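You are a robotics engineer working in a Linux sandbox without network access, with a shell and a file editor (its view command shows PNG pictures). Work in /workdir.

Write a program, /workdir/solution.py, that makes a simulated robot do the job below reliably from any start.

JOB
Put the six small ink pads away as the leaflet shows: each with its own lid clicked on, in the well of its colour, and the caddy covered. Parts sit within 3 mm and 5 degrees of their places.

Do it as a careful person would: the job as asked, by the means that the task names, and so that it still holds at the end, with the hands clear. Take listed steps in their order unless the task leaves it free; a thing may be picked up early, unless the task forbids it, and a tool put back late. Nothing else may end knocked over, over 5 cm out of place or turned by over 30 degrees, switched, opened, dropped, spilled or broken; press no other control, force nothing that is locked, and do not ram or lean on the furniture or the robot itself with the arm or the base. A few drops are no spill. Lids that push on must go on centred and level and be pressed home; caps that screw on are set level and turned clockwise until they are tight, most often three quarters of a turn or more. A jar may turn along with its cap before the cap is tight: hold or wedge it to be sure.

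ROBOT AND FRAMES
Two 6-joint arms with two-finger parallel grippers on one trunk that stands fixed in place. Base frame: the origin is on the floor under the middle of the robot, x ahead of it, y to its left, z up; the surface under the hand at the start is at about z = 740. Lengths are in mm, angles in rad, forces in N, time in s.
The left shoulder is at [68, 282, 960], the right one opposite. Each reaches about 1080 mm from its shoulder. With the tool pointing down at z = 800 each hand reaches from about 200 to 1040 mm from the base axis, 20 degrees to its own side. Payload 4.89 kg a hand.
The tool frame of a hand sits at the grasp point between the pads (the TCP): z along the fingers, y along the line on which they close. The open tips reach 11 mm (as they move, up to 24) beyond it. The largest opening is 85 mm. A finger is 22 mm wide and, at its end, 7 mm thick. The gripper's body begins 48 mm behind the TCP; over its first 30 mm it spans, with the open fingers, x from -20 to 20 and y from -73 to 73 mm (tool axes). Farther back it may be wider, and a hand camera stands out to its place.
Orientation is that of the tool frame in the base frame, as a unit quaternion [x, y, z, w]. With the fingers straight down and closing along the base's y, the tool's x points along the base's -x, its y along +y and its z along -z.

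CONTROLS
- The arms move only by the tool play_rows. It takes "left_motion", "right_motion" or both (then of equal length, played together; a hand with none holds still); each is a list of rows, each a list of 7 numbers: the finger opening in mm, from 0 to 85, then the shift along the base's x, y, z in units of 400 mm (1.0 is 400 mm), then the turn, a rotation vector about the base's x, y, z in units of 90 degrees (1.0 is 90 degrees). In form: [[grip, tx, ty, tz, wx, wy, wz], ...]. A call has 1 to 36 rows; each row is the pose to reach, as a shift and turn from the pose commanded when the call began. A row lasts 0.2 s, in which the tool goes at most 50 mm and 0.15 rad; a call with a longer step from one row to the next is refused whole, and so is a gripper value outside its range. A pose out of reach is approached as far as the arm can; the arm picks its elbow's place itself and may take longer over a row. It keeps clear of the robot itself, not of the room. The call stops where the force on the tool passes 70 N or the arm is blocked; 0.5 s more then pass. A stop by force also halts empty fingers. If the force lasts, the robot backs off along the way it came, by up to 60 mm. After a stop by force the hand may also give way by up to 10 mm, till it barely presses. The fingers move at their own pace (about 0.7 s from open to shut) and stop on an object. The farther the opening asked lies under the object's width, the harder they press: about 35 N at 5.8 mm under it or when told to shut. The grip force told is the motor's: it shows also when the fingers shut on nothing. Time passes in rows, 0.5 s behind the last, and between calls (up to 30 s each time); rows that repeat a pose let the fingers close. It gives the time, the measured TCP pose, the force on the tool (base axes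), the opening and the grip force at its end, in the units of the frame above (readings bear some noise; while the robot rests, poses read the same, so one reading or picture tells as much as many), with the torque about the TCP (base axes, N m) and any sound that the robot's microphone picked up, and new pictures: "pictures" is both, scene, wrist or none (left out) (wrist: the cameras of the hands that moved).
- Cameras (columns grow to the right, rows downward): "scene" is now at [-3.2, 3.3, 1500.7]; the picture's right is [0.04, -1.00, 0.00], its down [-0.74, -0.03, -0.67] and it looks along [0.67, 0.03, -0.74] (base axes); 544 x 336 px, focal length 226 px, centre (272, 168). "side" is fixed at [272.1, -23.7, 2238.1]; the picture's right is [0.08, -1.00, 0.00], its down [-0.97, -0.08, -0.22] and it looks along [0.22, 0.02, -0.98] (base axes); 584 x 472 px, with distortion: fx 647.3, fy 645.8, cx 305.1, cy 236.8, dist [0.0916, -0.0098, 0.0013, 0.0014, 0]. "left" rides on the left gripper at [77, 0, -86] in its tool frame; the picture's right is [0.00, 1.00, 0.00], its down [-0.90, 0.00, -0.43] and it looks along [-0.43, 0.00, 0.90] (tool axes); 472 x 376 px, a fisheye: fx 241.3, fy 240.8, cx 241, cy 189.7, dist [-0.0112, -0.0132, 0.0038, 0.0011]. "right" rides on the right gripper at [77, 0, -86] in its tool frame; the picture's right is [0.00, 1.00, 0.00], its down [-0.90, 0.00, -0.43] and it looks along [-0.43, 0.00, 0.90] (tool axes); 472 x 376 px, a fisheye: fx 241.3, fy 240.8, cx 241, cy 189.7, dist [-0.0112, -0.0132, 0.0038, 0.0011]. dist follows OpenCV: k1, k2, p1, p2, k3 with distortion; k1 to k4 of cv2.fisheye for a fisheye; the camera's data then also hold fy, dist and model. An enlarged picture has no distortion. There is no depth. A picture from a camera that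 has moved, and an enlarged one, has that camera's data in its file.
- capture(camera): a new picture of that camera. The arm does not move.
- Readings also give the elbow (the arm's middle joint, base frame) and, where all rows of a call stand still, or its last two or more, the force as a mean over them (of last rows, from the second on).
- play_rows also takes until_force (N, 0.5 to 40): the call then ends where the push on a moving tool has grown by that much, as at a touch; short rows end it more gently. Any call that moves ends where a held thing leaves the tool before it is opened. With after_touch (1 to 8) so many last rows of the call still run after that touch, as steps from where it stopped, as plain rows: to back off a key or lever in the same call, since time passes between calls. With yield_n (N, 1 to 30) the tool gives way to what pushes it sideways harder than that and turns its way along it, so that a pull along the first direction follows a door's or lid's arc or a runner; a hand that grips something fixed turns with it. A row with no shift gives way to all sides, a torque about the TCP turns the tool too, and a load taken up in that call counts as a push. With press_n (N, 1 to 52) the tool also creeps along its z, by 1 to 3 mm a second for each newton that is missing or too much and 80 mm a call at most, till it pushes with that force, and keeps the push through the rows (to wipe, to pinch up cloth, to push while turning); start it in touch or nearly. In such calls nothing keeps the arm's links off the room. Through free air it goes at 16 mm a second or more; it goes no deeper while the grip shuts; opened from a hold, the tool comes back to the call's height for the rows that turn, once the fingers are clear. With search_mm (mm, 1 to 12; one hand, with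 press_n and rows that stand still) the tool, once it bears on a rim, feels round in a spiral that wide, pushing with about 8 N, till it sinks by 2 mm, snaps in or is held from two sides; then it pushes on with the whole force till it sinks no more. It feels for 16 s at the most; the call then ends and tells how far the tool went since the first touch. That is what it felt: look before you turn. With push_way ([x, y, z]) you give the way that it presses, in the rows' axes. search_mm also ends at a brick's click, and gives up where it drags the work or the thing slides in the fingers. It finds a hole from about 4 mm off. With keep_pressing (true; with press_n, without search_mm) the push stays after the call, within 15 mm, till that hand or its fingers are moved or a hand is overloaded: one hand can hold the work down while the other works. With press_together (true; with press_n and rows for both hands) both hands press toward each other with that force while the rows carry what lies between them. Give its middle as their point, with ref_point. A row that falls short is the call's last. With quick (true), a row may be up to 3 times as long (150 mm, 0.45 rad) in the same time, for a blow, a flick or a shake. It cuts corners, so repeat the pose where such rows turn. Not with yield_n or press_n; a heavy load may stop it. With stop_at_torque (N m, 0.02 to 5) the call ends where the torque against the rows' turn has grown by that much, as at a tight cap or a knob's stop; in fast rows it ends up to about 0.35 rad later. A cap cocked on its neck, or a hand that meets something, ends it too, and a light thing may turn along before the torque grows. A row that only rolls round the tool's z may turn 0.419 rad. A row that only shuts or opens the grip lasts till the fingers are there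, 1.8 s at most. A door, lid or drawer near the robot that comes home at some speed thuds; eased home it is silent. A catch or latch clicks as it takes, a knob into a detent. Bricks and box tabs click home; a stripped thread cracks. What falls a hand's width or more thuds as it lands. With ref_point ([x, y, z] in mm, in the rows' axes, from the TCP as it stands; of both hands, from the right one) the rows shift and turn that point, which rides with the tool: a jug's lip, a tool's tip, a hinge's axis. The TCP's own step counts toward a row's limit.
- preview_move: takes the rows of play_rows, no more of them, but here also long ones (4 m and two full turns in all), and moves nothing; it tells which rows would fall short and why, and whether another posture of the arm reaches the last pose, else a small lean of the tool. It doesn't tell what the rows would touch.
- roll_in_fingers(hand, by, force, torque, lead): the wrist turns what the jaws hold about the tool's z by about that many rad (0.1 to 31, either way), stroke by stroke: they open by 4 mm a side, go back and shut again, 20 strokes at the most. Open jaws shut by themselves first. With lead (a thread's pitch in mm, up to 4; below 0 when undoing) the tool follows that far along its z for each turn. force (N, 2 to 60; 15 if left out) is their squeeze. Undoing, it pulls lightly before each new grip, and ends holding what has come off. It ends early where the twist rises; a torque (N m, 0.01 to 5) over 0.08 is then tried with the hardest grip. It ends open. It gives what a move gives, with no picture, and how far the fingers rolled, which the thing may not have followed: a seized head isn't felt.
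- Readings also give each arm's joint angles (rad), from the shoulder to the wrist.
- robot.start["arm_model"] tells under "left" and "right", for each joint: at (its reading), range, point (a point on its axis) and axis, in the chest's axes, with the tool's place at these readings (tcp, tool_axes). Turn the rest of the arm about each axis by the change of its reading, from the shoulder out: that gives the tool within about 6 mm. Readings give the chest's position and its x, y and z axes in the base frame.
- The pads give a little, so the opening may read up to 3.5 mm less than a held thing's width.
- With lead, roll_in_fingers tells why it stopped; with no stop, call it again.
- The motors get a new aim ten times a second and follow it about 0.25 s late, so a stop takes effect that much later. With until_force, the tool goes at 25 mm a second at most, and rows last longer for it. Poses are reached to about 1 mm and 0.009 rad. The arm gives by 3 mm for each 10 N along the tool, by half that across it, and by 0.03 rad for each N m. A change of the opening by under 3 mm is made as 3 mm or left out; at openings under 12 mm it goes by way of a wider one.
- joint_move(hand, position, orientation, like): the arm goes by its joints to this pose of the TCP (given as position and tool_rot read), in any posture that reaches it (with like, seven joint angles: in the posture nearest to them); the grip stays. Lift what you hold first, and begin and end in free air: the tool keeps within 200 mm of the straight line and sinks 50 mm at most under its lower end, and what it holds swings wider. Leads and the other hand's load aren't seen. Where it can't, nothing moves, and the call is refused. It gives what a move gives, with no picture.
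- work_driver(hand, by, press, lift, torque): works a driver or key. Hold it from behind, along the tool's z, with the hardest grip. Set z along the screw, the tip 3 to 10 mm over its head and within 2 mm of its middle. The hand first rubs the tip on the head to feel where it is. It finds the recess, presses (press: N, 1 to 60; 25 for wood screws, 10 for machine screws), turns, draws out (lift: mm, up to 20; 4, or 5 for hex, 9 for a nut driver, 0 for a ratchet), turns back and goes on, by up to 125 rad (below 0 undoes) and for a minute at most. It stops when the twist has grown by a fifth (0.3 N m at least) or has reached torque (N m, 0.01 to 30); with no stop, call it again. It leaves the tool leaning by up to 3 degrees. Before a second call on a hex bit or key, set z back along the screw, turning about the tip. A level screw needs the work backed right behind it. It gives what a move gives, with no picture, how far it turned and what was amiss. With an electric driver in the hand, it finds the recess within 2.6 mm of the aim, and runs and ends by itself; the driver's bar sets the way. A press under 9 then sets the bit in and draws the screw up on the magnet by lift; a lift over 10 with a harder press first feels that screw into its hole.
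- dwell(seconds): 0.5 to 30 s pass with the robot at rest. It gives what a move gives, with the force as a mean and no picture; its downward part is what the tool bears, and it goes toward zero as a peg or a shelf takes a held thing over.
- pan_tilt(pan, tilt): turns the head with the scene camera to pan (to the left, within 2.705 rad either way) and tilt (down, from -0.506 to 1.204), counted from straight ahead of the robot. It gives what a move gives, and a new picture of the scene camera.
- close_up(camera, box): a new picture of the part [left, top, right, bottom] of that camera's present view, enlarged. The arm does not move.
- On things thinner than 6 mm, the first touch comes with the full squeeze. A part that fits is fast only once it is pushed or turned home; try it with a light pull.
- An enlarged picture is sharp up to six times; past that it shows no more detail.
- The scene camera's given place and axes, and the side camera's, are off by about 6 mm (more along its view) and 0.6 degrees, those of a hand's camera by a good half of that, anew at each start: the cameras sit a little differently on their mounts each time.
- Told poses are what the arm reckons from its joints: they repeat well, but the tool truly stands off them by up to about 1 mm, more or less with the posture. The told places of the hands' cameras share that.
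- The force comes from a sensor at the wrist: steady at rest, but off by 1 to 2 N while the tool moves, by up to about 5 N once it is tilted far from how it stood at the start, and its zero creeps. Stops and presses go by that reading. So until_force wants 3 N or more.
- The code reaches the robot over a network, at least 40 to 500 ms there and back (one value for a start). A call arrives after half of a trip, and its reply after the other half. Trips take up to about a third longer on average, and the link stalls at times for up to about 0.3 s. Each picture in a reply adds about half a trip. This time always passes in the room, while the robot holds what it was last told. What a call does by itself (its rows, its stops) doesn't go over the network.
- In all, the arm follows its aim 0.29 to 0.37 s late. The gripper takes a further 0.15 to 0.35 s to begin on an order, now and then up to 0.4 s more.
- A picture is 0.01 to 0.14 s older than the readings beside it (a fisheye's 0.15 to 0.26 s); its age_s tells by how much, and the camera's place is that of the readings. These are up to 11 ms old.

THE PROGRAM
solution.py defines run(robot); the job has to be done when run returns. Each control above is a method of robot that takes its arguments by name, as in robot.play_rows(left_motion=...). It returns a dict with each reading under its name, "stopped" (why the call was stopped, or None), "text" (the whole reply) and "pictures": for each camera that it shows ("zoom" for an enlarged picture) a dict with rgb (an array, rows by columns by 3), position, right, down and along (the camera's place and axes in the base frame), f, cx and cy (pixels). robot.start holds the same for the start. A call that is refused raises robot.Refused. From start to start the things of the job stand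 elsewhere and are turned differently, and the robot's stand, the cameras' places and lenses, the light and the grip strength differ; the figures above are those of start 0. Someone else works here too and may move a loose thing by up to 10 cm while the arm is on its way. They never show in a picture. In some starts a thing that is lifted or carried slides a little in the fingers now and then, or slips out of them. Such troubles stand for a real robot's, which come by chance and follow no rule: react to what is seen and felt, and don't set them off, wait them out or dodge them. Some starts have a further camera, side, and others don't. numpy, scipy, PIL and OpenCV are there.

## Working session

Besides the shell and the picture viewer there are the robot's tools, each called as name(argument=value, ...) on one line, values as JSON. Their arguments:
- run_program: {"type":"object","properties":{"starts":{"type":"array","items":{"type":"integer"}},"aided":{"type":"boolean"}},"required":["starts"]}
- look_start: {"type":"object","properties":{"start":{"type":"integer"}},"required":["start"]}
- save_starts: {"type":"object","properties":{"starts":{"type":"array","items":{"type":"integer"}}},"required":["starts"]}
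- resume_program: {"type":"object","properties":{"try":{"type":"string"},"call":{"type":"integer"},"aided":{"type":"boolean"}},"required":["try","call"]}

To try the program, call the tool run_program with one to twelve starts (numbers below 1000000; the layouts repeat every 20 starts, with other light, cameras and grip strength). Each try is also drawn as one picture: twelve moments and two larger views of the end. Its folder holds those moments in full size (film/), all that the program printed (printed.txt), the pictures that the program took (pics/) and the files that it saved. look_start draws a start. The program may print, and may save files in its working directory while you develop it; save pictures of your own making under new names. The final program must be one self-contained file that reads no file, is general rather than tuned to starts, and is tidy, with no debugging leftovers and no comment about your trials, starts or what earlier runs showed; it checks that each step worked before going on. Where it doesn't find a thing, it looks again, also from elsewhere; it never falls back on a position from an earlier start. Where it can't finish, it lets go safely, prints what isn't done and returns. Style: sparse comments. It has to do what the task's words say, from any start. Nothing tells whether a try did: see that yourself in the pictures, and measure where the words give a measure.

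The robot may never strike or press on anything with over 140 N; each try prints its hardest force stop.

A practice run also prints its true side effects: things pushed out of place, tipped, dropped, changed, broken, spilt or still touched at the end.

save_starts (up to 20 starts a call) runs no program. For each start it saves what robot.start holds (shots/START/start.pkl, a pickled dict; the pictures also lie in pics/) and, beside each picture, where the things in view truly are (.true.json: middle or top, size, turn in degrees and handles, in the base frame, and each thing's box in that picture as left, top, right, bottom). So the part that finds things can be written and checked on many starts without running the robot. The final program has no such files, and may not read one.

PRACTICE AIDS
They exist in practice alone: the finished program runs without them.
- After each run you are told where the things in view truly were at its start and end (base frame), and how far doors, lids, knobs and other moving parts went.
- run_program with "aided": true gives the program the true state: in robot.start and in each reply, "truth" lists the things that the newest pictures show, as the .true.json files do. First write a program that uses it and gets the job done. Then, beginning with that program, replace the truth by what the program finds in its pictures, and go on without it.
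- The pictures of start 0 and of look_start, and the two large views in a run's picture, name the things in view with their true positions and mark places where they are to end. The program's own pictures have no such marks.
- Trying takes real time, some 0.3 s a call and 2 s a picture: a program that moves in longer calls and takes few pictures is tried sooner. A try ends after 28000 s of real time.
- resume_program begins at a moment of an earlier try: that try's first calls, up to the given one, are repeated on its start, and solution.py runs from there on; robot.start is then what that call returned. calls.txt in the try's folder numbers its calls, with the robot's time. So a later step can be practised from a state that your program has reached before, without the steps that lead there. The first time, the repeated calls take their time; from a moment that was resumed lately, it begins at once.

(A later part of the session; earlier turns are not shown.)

```bash
cd /workdir; ls runs | tail -20; cat runs/032_start84/printed.txt | head -60; echo; head -c 7000 runs/032_start84/debug.txt
```

```text
031_start70
031_start71
031_start72
031_start73
031_start74
031_start75
031_start76
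031_start77
032_start78
032_start79
032_start80
032_start81
032_start82
032_start83
032_start84
032_start85
032_start86
032_start87
032_start88
032_start89
blue pad: it lies out of reach
blue pad: it lies out of reach
Not done: blue pad, blue lid, cover

   [0]   caddy [819.1 -49.  754. ] 0.0 -> [821.5 -50.4 750.8] 0.04 share 0.93
   [1]   [2]   [3]   [4]   [5]left mount [0.72, -0.57, -2.62, -1.86, -5.44, -1.82] caddy [819.9 -50.3 754. ] -0.0 share 0.88
   [6]   [7]   [8]   [9]   [10]right mount [1.59, 3.9, -5.87, 4.29, 2.86, 0.44] caddy [819.9 -50.2 754.6] 0.0 share 0.91
final left mount [0.75, -0.32, -2.84, -1.4, -5.52, -1.95]
final right mount [1.62, 3.67, -5.67, 3.9, 2.76, 0.25]
   [11]   [12]   sighted red lid [ 544.  -363.3  738. ] tilt 0 from 390
   sighted purple lid [ 596.7 -279.6  744.6] tilt 1 from 390
   [13]   sighted orange lid [584.2 -94.5 745. ] tilt 18 from 280
   [14]   sighted red lid [ 543.7 -364.6  736.6] tilt 0 from 424
   sighted blue lid [ 650.9 -417.3  743. ] tilt 0 from 424
   sighted purple lid [ 596.6 -280.5  743.4] tilt 1 from 424
   [15]   sighted orange pad [808.8 144.2 747.4] tilt 0 from 480
   [16]   sighted yellow lid [632.  -17.8 746.4] tilt 0 from 284
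   [17]   sighted green lid [647.1  86.6 743.6] tilt 1 from 364
   sighted purple pad [615.5 155.3 746. ] tilt 1 from 364
   [18]   sighted orange pad [808.9 144.4 746.9] tilt 0 from 385
   sighted green pad [737.7 159.2 747.4] tilt 0 from 385
   cover likeness 1.00
   [19]   [20]   [21]   [22]   [23]   [24]   [25]   [26]   [27]   [28]   sighted blue pad [747.1 380.9 747.2] tilt 24 from 418
   [29]   sighted blue pad [747.8 380.8 746.5] tilt 24 from 469
   [30]   [31]   [32]   sighted yellow pad [812.  381.9 743.4] tilt 22 from 313
   [33]   [34]   sighted red pad [881.2 209.8 746.4] tilt 2 from 251
   [35]   sighted red pad [852.3  17.7 739. ] tilt 4 from 261
   [36]   sighted blue pad [1228.4   33.5  762.1] tilt 28 from 478
   [37]   sighted green pad [788.4  17.6 739.2] tilt 4 from 265
   [38]   [39]   [40]   [41]map cover [ 792. -309.  748.] 0
map blue lid [ 651. -417.  743.] 0
map green lid [647.  87. 744.] 1
map orange lid [584. -94. 745.] 18
map purple lid [ 597. -280.  743.] 1
map red lid [ 544. -365.  737.] 0
map yellow lid [632. -18. 746.] 0
map blue pad [1228.   33.  762.] 28
map green pad [738. 159. 747.] 0
map orange pad [809. 144. 747.] 0
map purple pad [616. 155. 746.] 1
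map red pad [881. 210. 746.] 2
map yellow pad [812. 382. 743.] 22
purple pad
   [42]   saw purple pad at [615.8 154.1 748.2] tilt 0.4 hue 276
   shut 40.0
   [43]   in hand [ 0.36 -0.58 -0.06] tilt 0.6 -> [ 0.14 -0.3   0.14]
   target off [0.31 0.33 0.42]
   touch [-0.24 -0.06 -0.38] for [0. 0.] yaw -40 left True
   [44]   saw purple pad at [ 787.2 -114.6  753.8] tilt 0.3 hue 278
blue pad
blue pad
green pad
   [45]   saw green pad at [737.9 159.3 747.8] tilt 0.2 hue 116
   shut 39.7
   [46]   in hand [0.25 0.57 0.03] tilt 0.9 -> [0.27 0.7  0.02]
   target off [-0.1   0.34 -0.24]
   touch [-0.08 -0.28  0.28] for [0. 0.] yaw 40 left True
   [47]   saw green pad at [787.1  13.6 753.8] tilt 0.2 hue 114
yellow pad
   [48]   saw yellow pad at [809.8 382.8 747.3] tilt 22.0 hue 43
   shut 40.0
   [49]   in hand [ 0.4   0.49 -0.06] tilt 0.3 -> [ 0.82  0.25 -0.32]
   target off [ 0.23 -0.16  0.35]
   touch [-0.26 -0.08 -0.51] for [0. 0.] yaw -35 left True
   [50]   saw yellow pad at [ 852.1 -113.4  754.3] tilt 0.5 hue 43
orange pad
   [51]   saw orange pad at [809.  144.1 748.4] tilt 0.4 hue 21
   shut 40.0
   [52]   in hand [-0.06 -0.19 -0.07] tilt 0.5 -> [ 0.08 -0.04 -0.17]
   target off [-0.06  0.17 -0.08]
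   touch [ 0.3   0.23 -0.09] for [0. 0.] yaw 0 left True
   [53]   saw orange pad at [852.8 -49.9 754.3] tilt 0.3 hue 20
red pad
   [54]   saw red pad at [880.9 209.2 748.2] tilt 0.1 hue 360
   shut 39.7
   [55]   in hand [ 0.32  0.06 -0.26] tilt 0.4 -> [ 0.32  0.18 -0.32]
   target off [ 0.07 -0.28 -0.31]
   touch [-0.21 -0.03  0.4 ] for [0. 0.] yaw 35 left True
   [56]   saw red pad at [852.3  13.6 754.1] tilt 0.3 hue 0
purple lid
   [57]   saw purple lid at [ 598.  -276.1  747.9] tilt 0.1 hue 274
   shut 39.7
   [58]   in hand [ 0.05 -0.01  0.08] tilt 0.1 -> [ 0.3   0.01 -0.09]
   target off [-0.69 -0.54  0.1 ]
   touch [0.31 0.15 1.12] for [0. 0.] yaw 0 right True
   pressed [-0.8  0.  18.1] sank -1.6 snapped True
   [59]   saw purple lid at [ 786.9 -114.   768.7] tilt 0.2 hue 270
green lid
   [60]   saw green lid at [647.9  83.8 747.8] tilt 0.2 hue 119
   shut 40.0
   [61]   in hand [ 0.58 -0.17  0.02] tilt 0.3 -> [ 0.81 -0.14 -0.14]
   target off [ 0.38 -0.18 -0.03]
   touch [-0.02 -0.22  1.3 ] for [0. 0.] yaw 0 right True
   pressed [-1.2 -2.6 18.3] sank -1.9 snapped True
   [62]   saw green lid at [787.3  14.3 768.8] tilt 0.1 hue 116
yellow lid
   [63]   saw yellow lid at [633.1 -18.2 747.7] tilt 0.1 hue 48
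   shut 39.7
   [64]   in hand [ 0.08 -0.67  0.14] tilt 0.3 -> [ 0.38 -0.63 -0.06]
   target off [-1.08  0.85  0.18]
   touch [0.54 0.2  1.16] for [0. 0.] yaw 0 right True
   pressed [ 0.2 -1.5 13.7] sank -1.2 snapped True
   [65]   saw yellow lid at [ 853.2 -113.4  768.9] tilt 0.1 hue 47
orange lid
   [66]   saw orange lid at [585.5 -94.1 745.9] tilt 18.0 hue 23
   shut 39.7
   [67]   in hand [ 0.42 -0.37  0.62] tilt 0.1 -> [ 0.26 -0.37  0.73]
   target off [ 1.16 -0.33  0.02]
   touch [0.36 0.09 1.32] for [0. 0.] yaw 0 right True
   pressed [-3.3 -0.8 29.1] sank -3.8 snapped False
   [68]   saw orange lid at [853.1 -49.6 770. ] tilt 0.2 hue 21
   pressed [-3.  -0.9 26. ] sank -2.1 snapped True
   [69]   saw orange lid at [854.7 -49.4 768.6] tilt 0.2 hue 22
red lid
   [70]   saw red lid at [ 545.5 -359.8  739.5] tilt 0.2 hue 2
   shut 39.7
   [71]   in hand [ 1.2  -0.42 -0.24] tilt 0.3 -> [ 1.25 -0.4  -0.29]
   target off [ 0.03 -0.26 -0.03]
   touch [-0.03 -0.18  1.25] for [0. 0.] yaw 0 right True
   pressed [ 0.5 -0.3 22.7] sank -4.6 snapped False
   [72]   saw red lid at [852.7  14.  769.7] tilt 0.2 hue 2
   pressed [-2.1 -1.2 26.2] sank -2.1 snapped True
   [73]   saw red lid at [853.3  14.1 768.7] tilt 0.1 hue 1
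```

```bash
cd /workdir; sed -n 1,520p dev/main.py
```

```text
"""Puts six ink pads in the wells of their colours, clicks their lids on and covers the caddy.

All things are found with the hand cameras, which are first calibrated on the caddy.
Lengths are in mm. A thing's own frame has its origin under its middle and z up;
the caddy's has its origin on the wells' floor and x from the label to the back.
"""
from collections import Counter
from contextlib import suppress
from dataclasses import dataclass, replace
from itertools import combinations, product

import cv2
import numpy as np
from scipy.ndimage import gaussian_filter, gaussian_filter1d, map_coordinates
from scipy.optimize import least_squares
from scipy.spatial.transform import Rotation

# In the leaflet's order.
HUES = {"purple": 270, "blue": 222, "green": 122, "yellow": 45, "orange": 20, "red": 358}
WELLS = {"purple": (-33, -64), "blue": (-33, 0), "green": (-33, 64),
         "yellow": (33, -64), "orange": (33, 0), "red": (33, 64)}
COVER = ("cover", "")
STEPS = [*product(("pad", "lid"), HUES), COVER]

TABLE = 740.0
RADIUS = 20.0
FELT_RADIUS, FELT_BEVEL, NECK_TOP, SHOULDER = 15.37, 0.2, 19.25, 15.0
RING_RADII = (9.0, 13.6)
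WAIST = {"pad": 7.5, "lid": 6.0}  # the middle of the full-width part
RIMS = {"pad": ((RADIUS, -7.0), (RADIUS, 7.5), (FELT_RADIUS, 14.9)), "lid": ((RADIUS, -6.0), (RADIUS, 5.5))}
DISC_RADIUS, WELL_RADIUS, DECK = 16.0, 20.75, 6.7
HALF_BOX, WALL, BOTTOM = np.array([78.9, 109.8]), 6.0, 6.0
LIP, KNOB_TOP, KNOB_RADIUS = 6.0, 32.0, 12.7
HEIGHT = {"pad": 22.4, "lid": 12.0, "well": 0.0, "caddy": 34.8, "cover": 10.0}

TIP = 22.4
SHUT_TIP = np.array([11, 0, 23.8])
TIP_ABOVE_FOOT = {"pad": 6.5, "lid": 1.8, "cover": 13.0}
WIDTH = {"pad": 2 * RADIUS, "lid": 2 * RADIUS, "cover": 2 * KNOB_RADIUS}
RIM_WIDTH = 6.0  # of a lid's wall between flat fingers
LEAN = 15.0  # degrees; the far wells are out of reach of an upright hand
FULL_LEANS = (35.0, -55.0)  # as far as camera and wrist stay clear of the table
HOVER = 55.0

UP = np.array([0.0, 0.0, 1.0])
LEVEL = Rotation.identity()


class Trouble(Exception):
    """A step can't be finished."""


class Dropped(Exception):
    """The held thing has left the fingers."""


def name(key):
    return f"{key[1]} {key[0]}".strip()


# ---------------------------------------------------------------- geometry

def unit(v):
    return v / (np.linalg.norm(v, axis=-1, keepdims=True) + 1e-12)


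def wrap(angle, period=360.0):
    return (angle + period / 2) % period - period / 2


def apart(a, b):
    """Distance seen from above."""
    return float(np.linalg.norm(a[:2] - b[:2]))


def off_line(eye, towards, point):
    """How far the line of sight towards one point goes by another."""
    return np.linalg.norm(np.cross(point - eye, unit(towards - eye)), axis=-1)


def about_z(degrees):
    return Rotation.from_euler("z", degrees, degrees=True)


def turn_between(a, b):
    return Rotation.align_vectors([b], [a])[0]


def tilt_to(axis):
    return turn_between(UP, axis)


def degrees_between(a, b):
    return np.degrees((a * b.inv()).magnitude())


def hand_rot(yaw, lean):
    """Fingers down and leaning away from the hand's camera; at yaw 0 that is on the robot's side."""
    return Rotation.from_euler("ZY", [yaw, 180 - lean], degrees=True)


def arc(radius, z, start=0.0, end=360.0, middle=(0, 0)):
    a = np.radians(np.linspace(start, end, int(abs(end - start) / 9), endpoint=False))
    return np.column_stack([middle[0] + radius * np.cos(a), middle[1] + radius * np.sin(a), np.full_like(a, z)])


def box_sides(half, z):
    corners = [np.array([i * half[0], j * half[1], z]) for i, j in ((1, -1), (1, 1), (-1, 1), (-1, -1))]
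    return [np.linspace(a, b, 36)[2:-2] for a, b in zip(corners, corners[1:] + corners[:1])]


@dataclass(frozen=True, eq=False)
class Thing:
    kind: str
    colour: str
    foot: np.ndarray
    rot: Rotation = LEVEL

    def __str__(self):
        return f"{self.colour} {self.kind}".strip()

    def at(self, local):
        return self.foot + self.rot.apply(local)

    @property
    def key(self):
        return self.kind, self.colour

    @property
    def axis(self):
        return self.rot.apply(UP)

    @property
    def top(self):
        return self.foot + self.axis * HEIGHT[self.kind]

    @property
    def waist(self):
        return self.foot + self.axis * WAIST[self.kind]

    @property
    def tilt(self):
        return np.degrees(np.arccos(np.clip(self.axis[2], -1, 1)))

    @property
    def yaw(self):
        x, y, _ = self.rot.apply([1, 0, 0])
        return np.degrees(np.arctan2(y, x))

    @property
    def is_round(self):
        return self.kind not in ("caddy", "cover")

    def moved(self, change):
        """Shifted, and turned about the middle of its top."""
        rot = Rotation.from_rotvec(change[3:]) * self.rot
        return replace(self, foot=self.top + change[:3] - rot.apply(UP) * HEIGHT[self.kind], rot=rot)

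    def with_axis(self, axis):
        return self.moved(np.r_[0, 0, 0, turn_between(self.axis, axis).as_rotvec()])

    def upended(self):
        return replace(self, foot=self.top, rot=self.rot * Rotation.from_rotvec([np.pi, 0, 0]))

    def outwardly(self):
        """An upright thing that takes up the same room."""
        return self.upended() if self.tilt > 100 else self

    def laid(self, place, yaw, quarters):
        """Resting on a place, tipped towards the hand's camera by so many quarter turns."""
        rot, half = Rotation.from_euler("ZY", [yaw, -90 * quarters], degrees=True), HEIGHT[self.kind] / 2
        return replace(self, foot=place + UP * (RADIUS if quarters % 2 else half) - rot.apply(UP) * half, rot=rot)

    def bounds(self, margin):
        half = (np.full(2, RADIUS) if self.is_round else HALF_BOX) + margin
        return self.at([(i * half[0], j * half[1], z) for i, j, z in product((-1, 1), (-1, 1), (0, HEIGHT[self.kind]))])

    def gap(self, points):
        """How far the nearest point stays beside or above it; in the caddy, within its walls."""
        p = self.rot.inv().apply(points - self.foot)
        if self.is_round:
            aside = np.hypot(p[:, 0], p[:, 1]) - RADIUS
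        else:
            aside = (np.abs(p[:, :2]) - HALF_BOX).max(1)
        if self.kind == "caddy" and np.median(aside) < 0:
            aside = -aside - WALL
        return np.maximum(aside, p[:, 2] - HEIGHT[self.kind]).min()


# ---------------------------------------------------------------- seeing

class View:
    """A picture with its camera; mount corrects the told place (mm) and axes (rad) in the camera's frame."""

    def __init__(self, picture, mount):
        self.rgb = picture["rgb"]
        self.focal = np.array([picture["f"], picture.get("fy", picture["f"])])
        self.middle = np.array([picture["cx"], picture["cy"]])
        self.dist = picture["dist"] if picture.get("model") == "fisheye" else None
        told = np.column_stack([picture[k] for k in ("right", "down", "along")])
        self.eye = picture["position"] + told @ mount[:3]
        self.axes = told @ Rotation.from_rotvec(mount[3:]).as_matrix()
        self.hand = picture.get("hand")

    def bend(self, angle):
        return angle * (1 + sum(k * angle ** (2 * i + 2) for i, k in enumerate(self.dist)))

    def project(self, points):
        c = (points - self.eye) @ self.axes
        if self.dist is None:
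            return self.middle + self.focal * c[..., :2] / np.maximum(c[..., 2:], 1.0)
        off = np.linalg.norm(c[..., :2], axis=-1, keepdims=True) + 1e-9
        return self.middle + self.focal * c[..., :2] / off * self.bend(np.minimum(np.arctan2(off, c[..., 2:]), 1.4))

    def rays(self, pixels):
        xy = (pixels - self.middle) / self.focal
        off = np.linalg.norm(xy, axis=-1, keepdims=True) + 1e-9
        angle = np.arctan(off)
        if self.dist is not None:
            angle = off = np.minimum(off, 1.4)
            for _ in range(6):
                angle = angle + off - self.bend(angle)
        return np.concatenate([unit(xy) * np.sin(angle), np.cos(angle)], -1) @ self.axes.T

    def point_on(self, ray, z):
        return self.eye + ray * (z - self.eye[2]) / min(ray[2], -1e-3)

    def shows(self, points):
        """Which points are in the picture and not behind the hand."""
        pixels = self.project(points)
        shown = ((pixels > 2) & (pixels < np.array(self.rgb.shape[1::-1]) - 3)).all(-1)
        if self.dist is not None:
            shown &= np.linalg.norm((pixels - self.middle) / self.focal, axis=-1) < 1.0
        pos, rot, opening = self.hand
        eye, ray = (self.eye - pos) @ rot.as_matrix(), (points - self.eye) @ rot.as_matrix()
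        for x in (12, 0, -12):
            part = (x - eye[0]) / np.minimum(ray[..., 0], -1e-6)
            out, z = np.abs(eye[1] + part * ray[..., 1]) - opening / 2, eye[2] + part * ray[..., 2]
            shown &= (part > 1) | (z > TIP + 2) | (out > 50) | (out < -1) & (z > -32)
        return shown

    def sample(self, pixels):
        at = [pixels[..., 1], pixels[..., 0]]
        return np.stack([map_coordinates(self.rgb[..., k], at, np.float32, 1, "nearest") for k in range(3)], -1)

    def colours(self, points):
        return self.sample(self.project(points))


def hue_saturation(rgb):
    rgb = np.asarray(rgb, np.float32)
    hsv = cv2.cvtColor(rgb.reshape(-1, 1, 3), cv2.COLOR_RGB2HSV).reshape(rgb.shape)
    return hsv[..., 0], hsv[..., 1] * hsv[..., 2] / (hsv[..., 2] + 12)


def vividness(hue, saturation, wanted):
    return saturation * np.clip(1.6 - np.abs(wrap(hue - wanted)) / 18, 0, 1)


def whiteness(rgb):
    return rgb.min(-1)


def brightness(rgb):
    return rgb.mean(-1)


def colour_of(hue):
    return min(HUES, key=lambda colour: abs(wrap(hue - HUES[colour])))


def bearing(view, thing):
    """In which direction the camera lies, in degrees round the thing's axis."""
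    x, y, _ = thing.rot.inv().apply(view.eye - thing.foot)
    return np.degrees(np.arctan2(y, x))


def hue_of(view, thing):
    """From the top and the near side; glare and overexposure count little."""
    near = bearing(view, thing)
    side = {"lid": [(RADIUS, 4), (RADIUS, 8)], "pad": [(FELT_RADIUS, 21)], "well": []}[thing.kind]
    points = [arc(5, HEIGHT[thing.kind])] + [arc(radius, z, near - 54, near + 63) for radius, z in side]
    rgb = view.colours(thing.at(np.vstack(points)))
    weights = (hue_saturation(rgb)[1] + 0.01) ** 2 * np.where(rgb.max(1) > 248, 0.05, 1)
    return float(hue_saturation(weights @ rgb / weights.sum())[0])


def named(view, thing):
    return replace(thing, colour=colour_of(hue_of(view, thing)))


def outline(thing, view, empty=()):
    """Edges in the thing's frame, each with the colour that lies on its left, seen from above."""
    def well(colour, middle):
        return [(arc(DISC_RADIUS, 0, middle=middle), colour), (arc(WELL_RADIUS, DECK, 360, 0, middle), "white")]

    top = HEIGHT[thing.kind]
    if thing.kind == "lid":
        return [(arc(RING_RADII[0], top, 360, 0), "white"), (arc(RING_RADII[1], top), "white")]
    if thing.kind == "pad":
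        near = bearing(view, thing)
        far_rim = arc(FELT_RADIUS, top, near + 90, near + 279)
        far_rim[:, :2] *= 1 - FELT_BEVEL / FELT_RADIUS * np.sin(np.linspace(0, np.pi, len(far_rim)))[:, None]
        return [(far_rim, thing.colour), (arc(FELT_RADIUS, NECK_TOP, near - 81, near + 90), thing.colour)]
    if thing.kind == "well":
        return well(thing.colour, (0, 0))
    edges = [(side, "light") for side in box_sides(HALF_BOX, top)]
    if thing.kind == "caddy":
        edges += [(side[::-1], "light") for side in box_sides(HALF_BOX - WALL, top)]
    return edges + [edge for colour in empty for edge in well(colour, WELLS[colour])]


def drop(profiles):
    return -4 * gaussian_filter1d(profiles, 4, axis=1, order=1)[:, 7:-7]


def end_of(colour, profiles):
    """Where the colour ends in each row of samples, and whether that is clear."""
    light = profiles ** 2.2  # blur is even only in linear light
    light = 150 * light / (light.mean((1, 2), keepdims=True) + 300)
    if colour in HUES:
        tint = profiles @ np.cos(np.radians(HUES[colour] - np.array([0, 120, 240])))
        fall = drop(800 * tint / (profiles.sum(-1) + 20))
        fall += np.clip(-400 * drop(np.log(whiteness(profiles) + 20)), 0, 3 * np.maximum(fall, 0))
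        nearness = np.exp(-((np.arange(fall.shape[1]) - fall.argmax(1)[:, None]) / 11) ** 2)
        place = (np.linalg.norm(drop(light), axis=-1) * nearness).argmax(1)
    else:
        fall = drop(whiteness(light) if colour == "white" else brightness(light))
        place = fall.argmax(1)
    return place + 7, (fall.max(1) > 2.5) & (fall.argmax(1) > 0) & (fall.argmax(1) < fall.shape[1] - 1)


def trace(view, thing, reach, empty=()):
    """Seeks the outline within reach (mm): its points in view, where each was found, and the way across."""
    pixels_per_mm = view.focal[0] / np.linalg.norm(thing.top - view.eye)
    span = max(reach * pixels_per_mm, 1.5) + 2
    steps = np.arange(-span, span, 0.25)
    found = []
    for local, colour in outline(thing, view, empty):
        pixels = view.project(thing.at(local))
        along = unit(np.gradient(pixels, axis=0))
        across = np.column_stack([-along[:, 1], along[:, 0]])
        lines = pixels[:, None] + across[:, None] * steps[:, None]
        profiles = np.mean([view.sample(lines + k * along[:, None]) for k in (-1.5, 0, 1.5)], 0)
        place, clear = end_of(colour, profiles)
        shown = view.shows(thing.at(local))
        edge = pixels + across * steps[place, None]
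        found.append((local[shown], edge[shown], across[shown], clear[shown]))
    return [np.concatenate(column) for column in zip(*found)]


def misses(view, thing, traced):
    local, edge, across, clear = traced
    return np.where(clear, ((view.project(thing.at(local)) - edge) * across).sum(1), 5.0) if len(local) else clear * 1.0


def fit(view, guess, reaches, aside=20.0, height=8.0, tilt=0.2, empty=()):
    """Moves the guess onto its outline, as far as it is unsure. Also gives the share of the outline that matched."""
    slack = np.array([aside, aside, height, tilt, tilt, 1e-3 if guess.is_round else 0.2])
    pixels_per_mm = view.focal[0] / np.linalg.norm(guess.top - view.eye)
    change, share = np.zeros(6), 0.0
    for reach in reaches:
        traced = trace(view, guess.moved(change), reach, empty)
        if traced[3].sum() < 20:
            return guess, 0.0
        scale = max(0.5, 0.1 * reach * pixels_per_mm)

        def residuals(x):
            miss = misses(view, guess.moved(x), traced) / scale
            return np.r_[np.sign(miss) * np.sqrt(np.log1p(miss ** 2)), x / slack]

        change = least_squares(residuals, change, x_scale=slack, max_nfev=12).x
        share = np.mean(np.abs(misses(view, guess.moved(change), traced)) < max(1.0, 0.25 * pixels_per_mm))
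    return guess.moved(change), share


def ellipse_points(ellipse, scale=1.0):
    (u, v), (a, b), angle = ellipse
    t = np.linspace(0, 2 * np.pi, 24, endpoint=False)
    z = complex(u, v) + scale / 2 * (a * np.cos(t) + 1j * b * np.sin(t)) * np.exp(1j * np.radians(angle))
    return np.column_stack([z.real, z.imag])


def find_ellipses(view):
    """Outlines of round patches in one of the six colours, one for each patch."""
    hue, saturation = hue_saturation(cv2.GaussianBlur(view.rgb.astype(np.float32), (0, 0), 0.7))
    found = []
    for wanted in HUES.values():
        strength = vividness(hue, saturation, wanted)
        for level in np.arange(0.07, 0.85, 0.06):
            contours, tree = cv2.findContours((strength > level).astype(np.uint8), cv2.RETR_CCOMP, cv2.CHAIN_APPROX_NONE)
            for contour, links in zip(contours, tree[0] if contours else []):
                if links[3] >= 0 or len(contour) < 16:
                    continue
                (u, v), (a, b), angle = cv2.fitEllipse(contour)
                if not 4 < a <= b < 3.5 * a or cv2.contourArea(contour) < 0.7 * a * b:
                    continue
                z = (contour[:, 0] @ [1, 1j] - complex(u, v)) * np.exp(-1j * np.radians(angle))
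                if np.std(np.hypot(2 * z.real / a, 2 * z.imag / b)) < 0.025 + 0.7 / a:
                    ellipse = ((u, v), (a + 1, b + 1), angle)
                    inner, outer = (vividness(*hue_saturation(view.sample(ellipse_points(ellipse, s))), wanted)
                                    for s in (0.8, 1.2))
                    found.append((np.mean(inner - outer), ellipse))
    kept = []
    for contrast, ellipse in sorted(found, reverse=True):
        if contrast > 0.04 and not any(np.hypot(*np.subtract(ellipse[0], other[0])) < 0.2 * other[1][1]
                                       and 0.75 < ellipse[1][1] / other[1][1] < 1.33 for other in kept):
            kept.append(ellipse)
    return kept


class Patch:
    """A round patch of colour in a picture: its line of sight, its radius as an angle and its likely axis."""

    def __init__(self, view, ellipse):
        core, middle, between, beyond = (view.sample(ellipse_points(ellipse, s)) for s in (0.35, 0.6, 1.26, 1.85))
        hue, saturation = hue_saturation(np.median(core, 0))
        self.colour = colour_of(hue)
        self.plain = np.mean(vividness(*hue_saturation(middle), hue) > 0.6 * saturation) > 0.8
        self.ringed = np.mean(whiteness(between) > np.maximum(whiteness(beyond), whiteness(middle)) + 2) > 0.5
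        rays = view.rays(ellipse_points(ellipse))
        self.eye, self.ray = view.eye, unit(rays.mean(0))
        _, spread, ways = np.linalg.svd(rays / (rays @ self.ray)[:, None] - self.ray)
        self.size, flat = spread[0] * np.sqrt(2 / len(rays)), spread[1] / spread[0]
        self.axis = unit(max((sign * ways[1] * np.sqrt(1 - flat ** 2) - flat * self.ray for sign in (1, -1)),
                             key=lambda axis: axis[2]))

    def guesses(self):
        """The lid whose middle dot, or the pad whose felt this would be."""
        radii = {"lid": RING_RADII[0], "pad": FELT_RADIUS + 0.3} if self.ringed else {"pad": FELT_RADIUS + 0.3}
        return [Thing(kind, self.colour, self.eye + self.ray * radius / self.size - self.axis * HEIGHT[kind],
                      tilt_to(self.axis)) for kind, radius in radii.items() if self.plain]


def find_patches(view):
    return [Patch(view, ellipse) for ellipse in find_ellipses(view)]


def at_height(view, thing, z):
    """The thing, slid along the line of sight until its foot is at z."""
    ray = thing.top - view.eye
    return replace(thing, foot=thing.foot + ray * (z - thing.foot[2]) / ray[2])


def sight(view):
    """The pads and lids in an enlarged picture; an empty well looks like a low pad."""
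    seen = []
    guesses = [guess for patch in find_patches(view) for guess in patch.guesses()]
    for guess in sorted(guesses, key=lambda guess: guess.kind):
        if TABLE - 40 < guess.foot[2] < TABLE + 90 and guess.tilt < 50:
            thing, share = fit(view, guess, (2.0, 1.0, 0.5))
            is_new = all(off_line(view.eye, thing.top, other.top) > 12 for other in seen)
            if is_new and share > 0.7 and TABLE - 15 < thing.foot[2] < TABLE + 65:
                seen.append(named(view, thing))
    return seen


def spot(view, guess, within, tilt=0.2):
    """Measures a pad, lid or well that is expected near the guess."""
    starts = [guess]
    for other in (other for patch in find_patches(view) for other in patch.guesses()):
        if (other.kind == "lid") == (guess.kind == "lid") and np.linalg.norm(other.top - guess.top) < within + 12:
            start = replace(guess, foot=guess.foot + other.top - guess.top)
            starts.append(start.with_axis(other.axis) if tilt > 0.1 else start)
    further = [replace(guess, foot=guess.foot + size * way) for size in (4, 8) for way in (-UP, *arc(1, 0)[::5], UP)]
    if guess.tilt > 10:  # from afar, a circle looks alike tipped to either side
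        further += [guess.with_axis(unit(axis)) for axis in arc(1, 1)[::4]]
    best, share = None, 0.6
    for count, start in enumerate(starts + further):
        if count >= len(starts) and share > 0.8:
            break
        thing, matched = fit(view, start, (3.0, 1.5, 0.8, 0.5), tilt=tilt)
        if matched > share and np.linalg.norm(thing.top - guess.top) < within:
            best, share = thing, matched
    return best and named(view, best)


def settle(view, thing, axis, degrees):
    """Fits again with the expected axis where the measured one is too near to tell from it."""
    if thing.axis @ axis < np.cos(np.radians(degrees)):
        return thing
    return fit(view, thing.with_axis(axis), (0.8, 0.5), tilt=1e-4)[0]


def is_its_colour(key, rgb, at_top=False):
    hue, saturation = hue_saturation(rgb)
    vivid = np.clip(saturation / 0.2, 0, 1) * np.clip(2.5 - np.abs(wrap(hue - HUES[key[1]])) / 15, 0, 1)
    white = np.clip(3.5 - saturation / 0.1, 0, 1) * (brightness(rgb) > 90)
    return vivid if key[0] == "lid" else np.maximum(white, vivid * at_top)


def silhouette_match(view, key, poses, blur):
    """How well a pad or lid shows in each of these poses, which are rows of its middle and its axis."""
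    def clearness(points, across):
        inside, outside, before, behind = (np.log(view.colours(points + blur * way) + 20)
                                           for way in (-across, across, np.cross(across, ray), np.cross(ray, across)))
        contrast = np.linalg.norm(inside - outside, axis=-1)
        return contrast / (contrast + 2 * np.linalg.norm(before - behind, axis=-1) + 0.04)

    middle, axis = poses[:, None, :3], unit(poses[:, None, 3:])
    ray, distance = unit(middle - view.eye), np.linalg.norm(middle - view.eye, axis=-1, keepdims=True)
    across, circle = unit(np.cross(ray, [1, 0, 0])), arc(1, 0)[::2]
    out = unit(across * circle[:, :1] + np.cross(ray, across) * circle[:, 1:2] - ray * RADIUS / distance)
    along = (out * axis).sum(-1, keepdims=True)
    radii, heights = np.transpose(RIMS[key[0]])
    rim = (radii * np.sqrt(1 - along ** 2) + heights * along).argmax(-1)[..., None]
    edge = radii[rim] * unit(out - along * axis) + heights[rim] * axis
    own = np.min([is_its_colour(key, view.colours(middle + part * edge), along[..., 0] > 0.3) for part in (0.3, 0.85)], 0)

    # The near half of the rim at the end that faces the camera.
    end, beside, half = np.where((ray * axis).sum(-1, keepdims=True) > 0, 0, -1), unit(np.cross(ray, axis)), arc(1, 0, -63, 72)[::2]
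    near = np.cross(beside, axis)
    spoke = near * half[:, :1] + beside * half[:, 1:2]
    inner = clearness(middle + radii[end] * spoke + heights[end] * axis, unit(np.cross(np.cross(axis, spoke), ray)))
    return np.hstack([clearness(middle + edge, out) * own, inner * own.mean(1, keepdims=True)]).mean(1)


def compete(views, key, poses, blurs):
    """Varies the poses and keeps ever fewer of them; gives the winner's middle and axis, and how well it shows."""
    random = np.random.default_rng(0)
```

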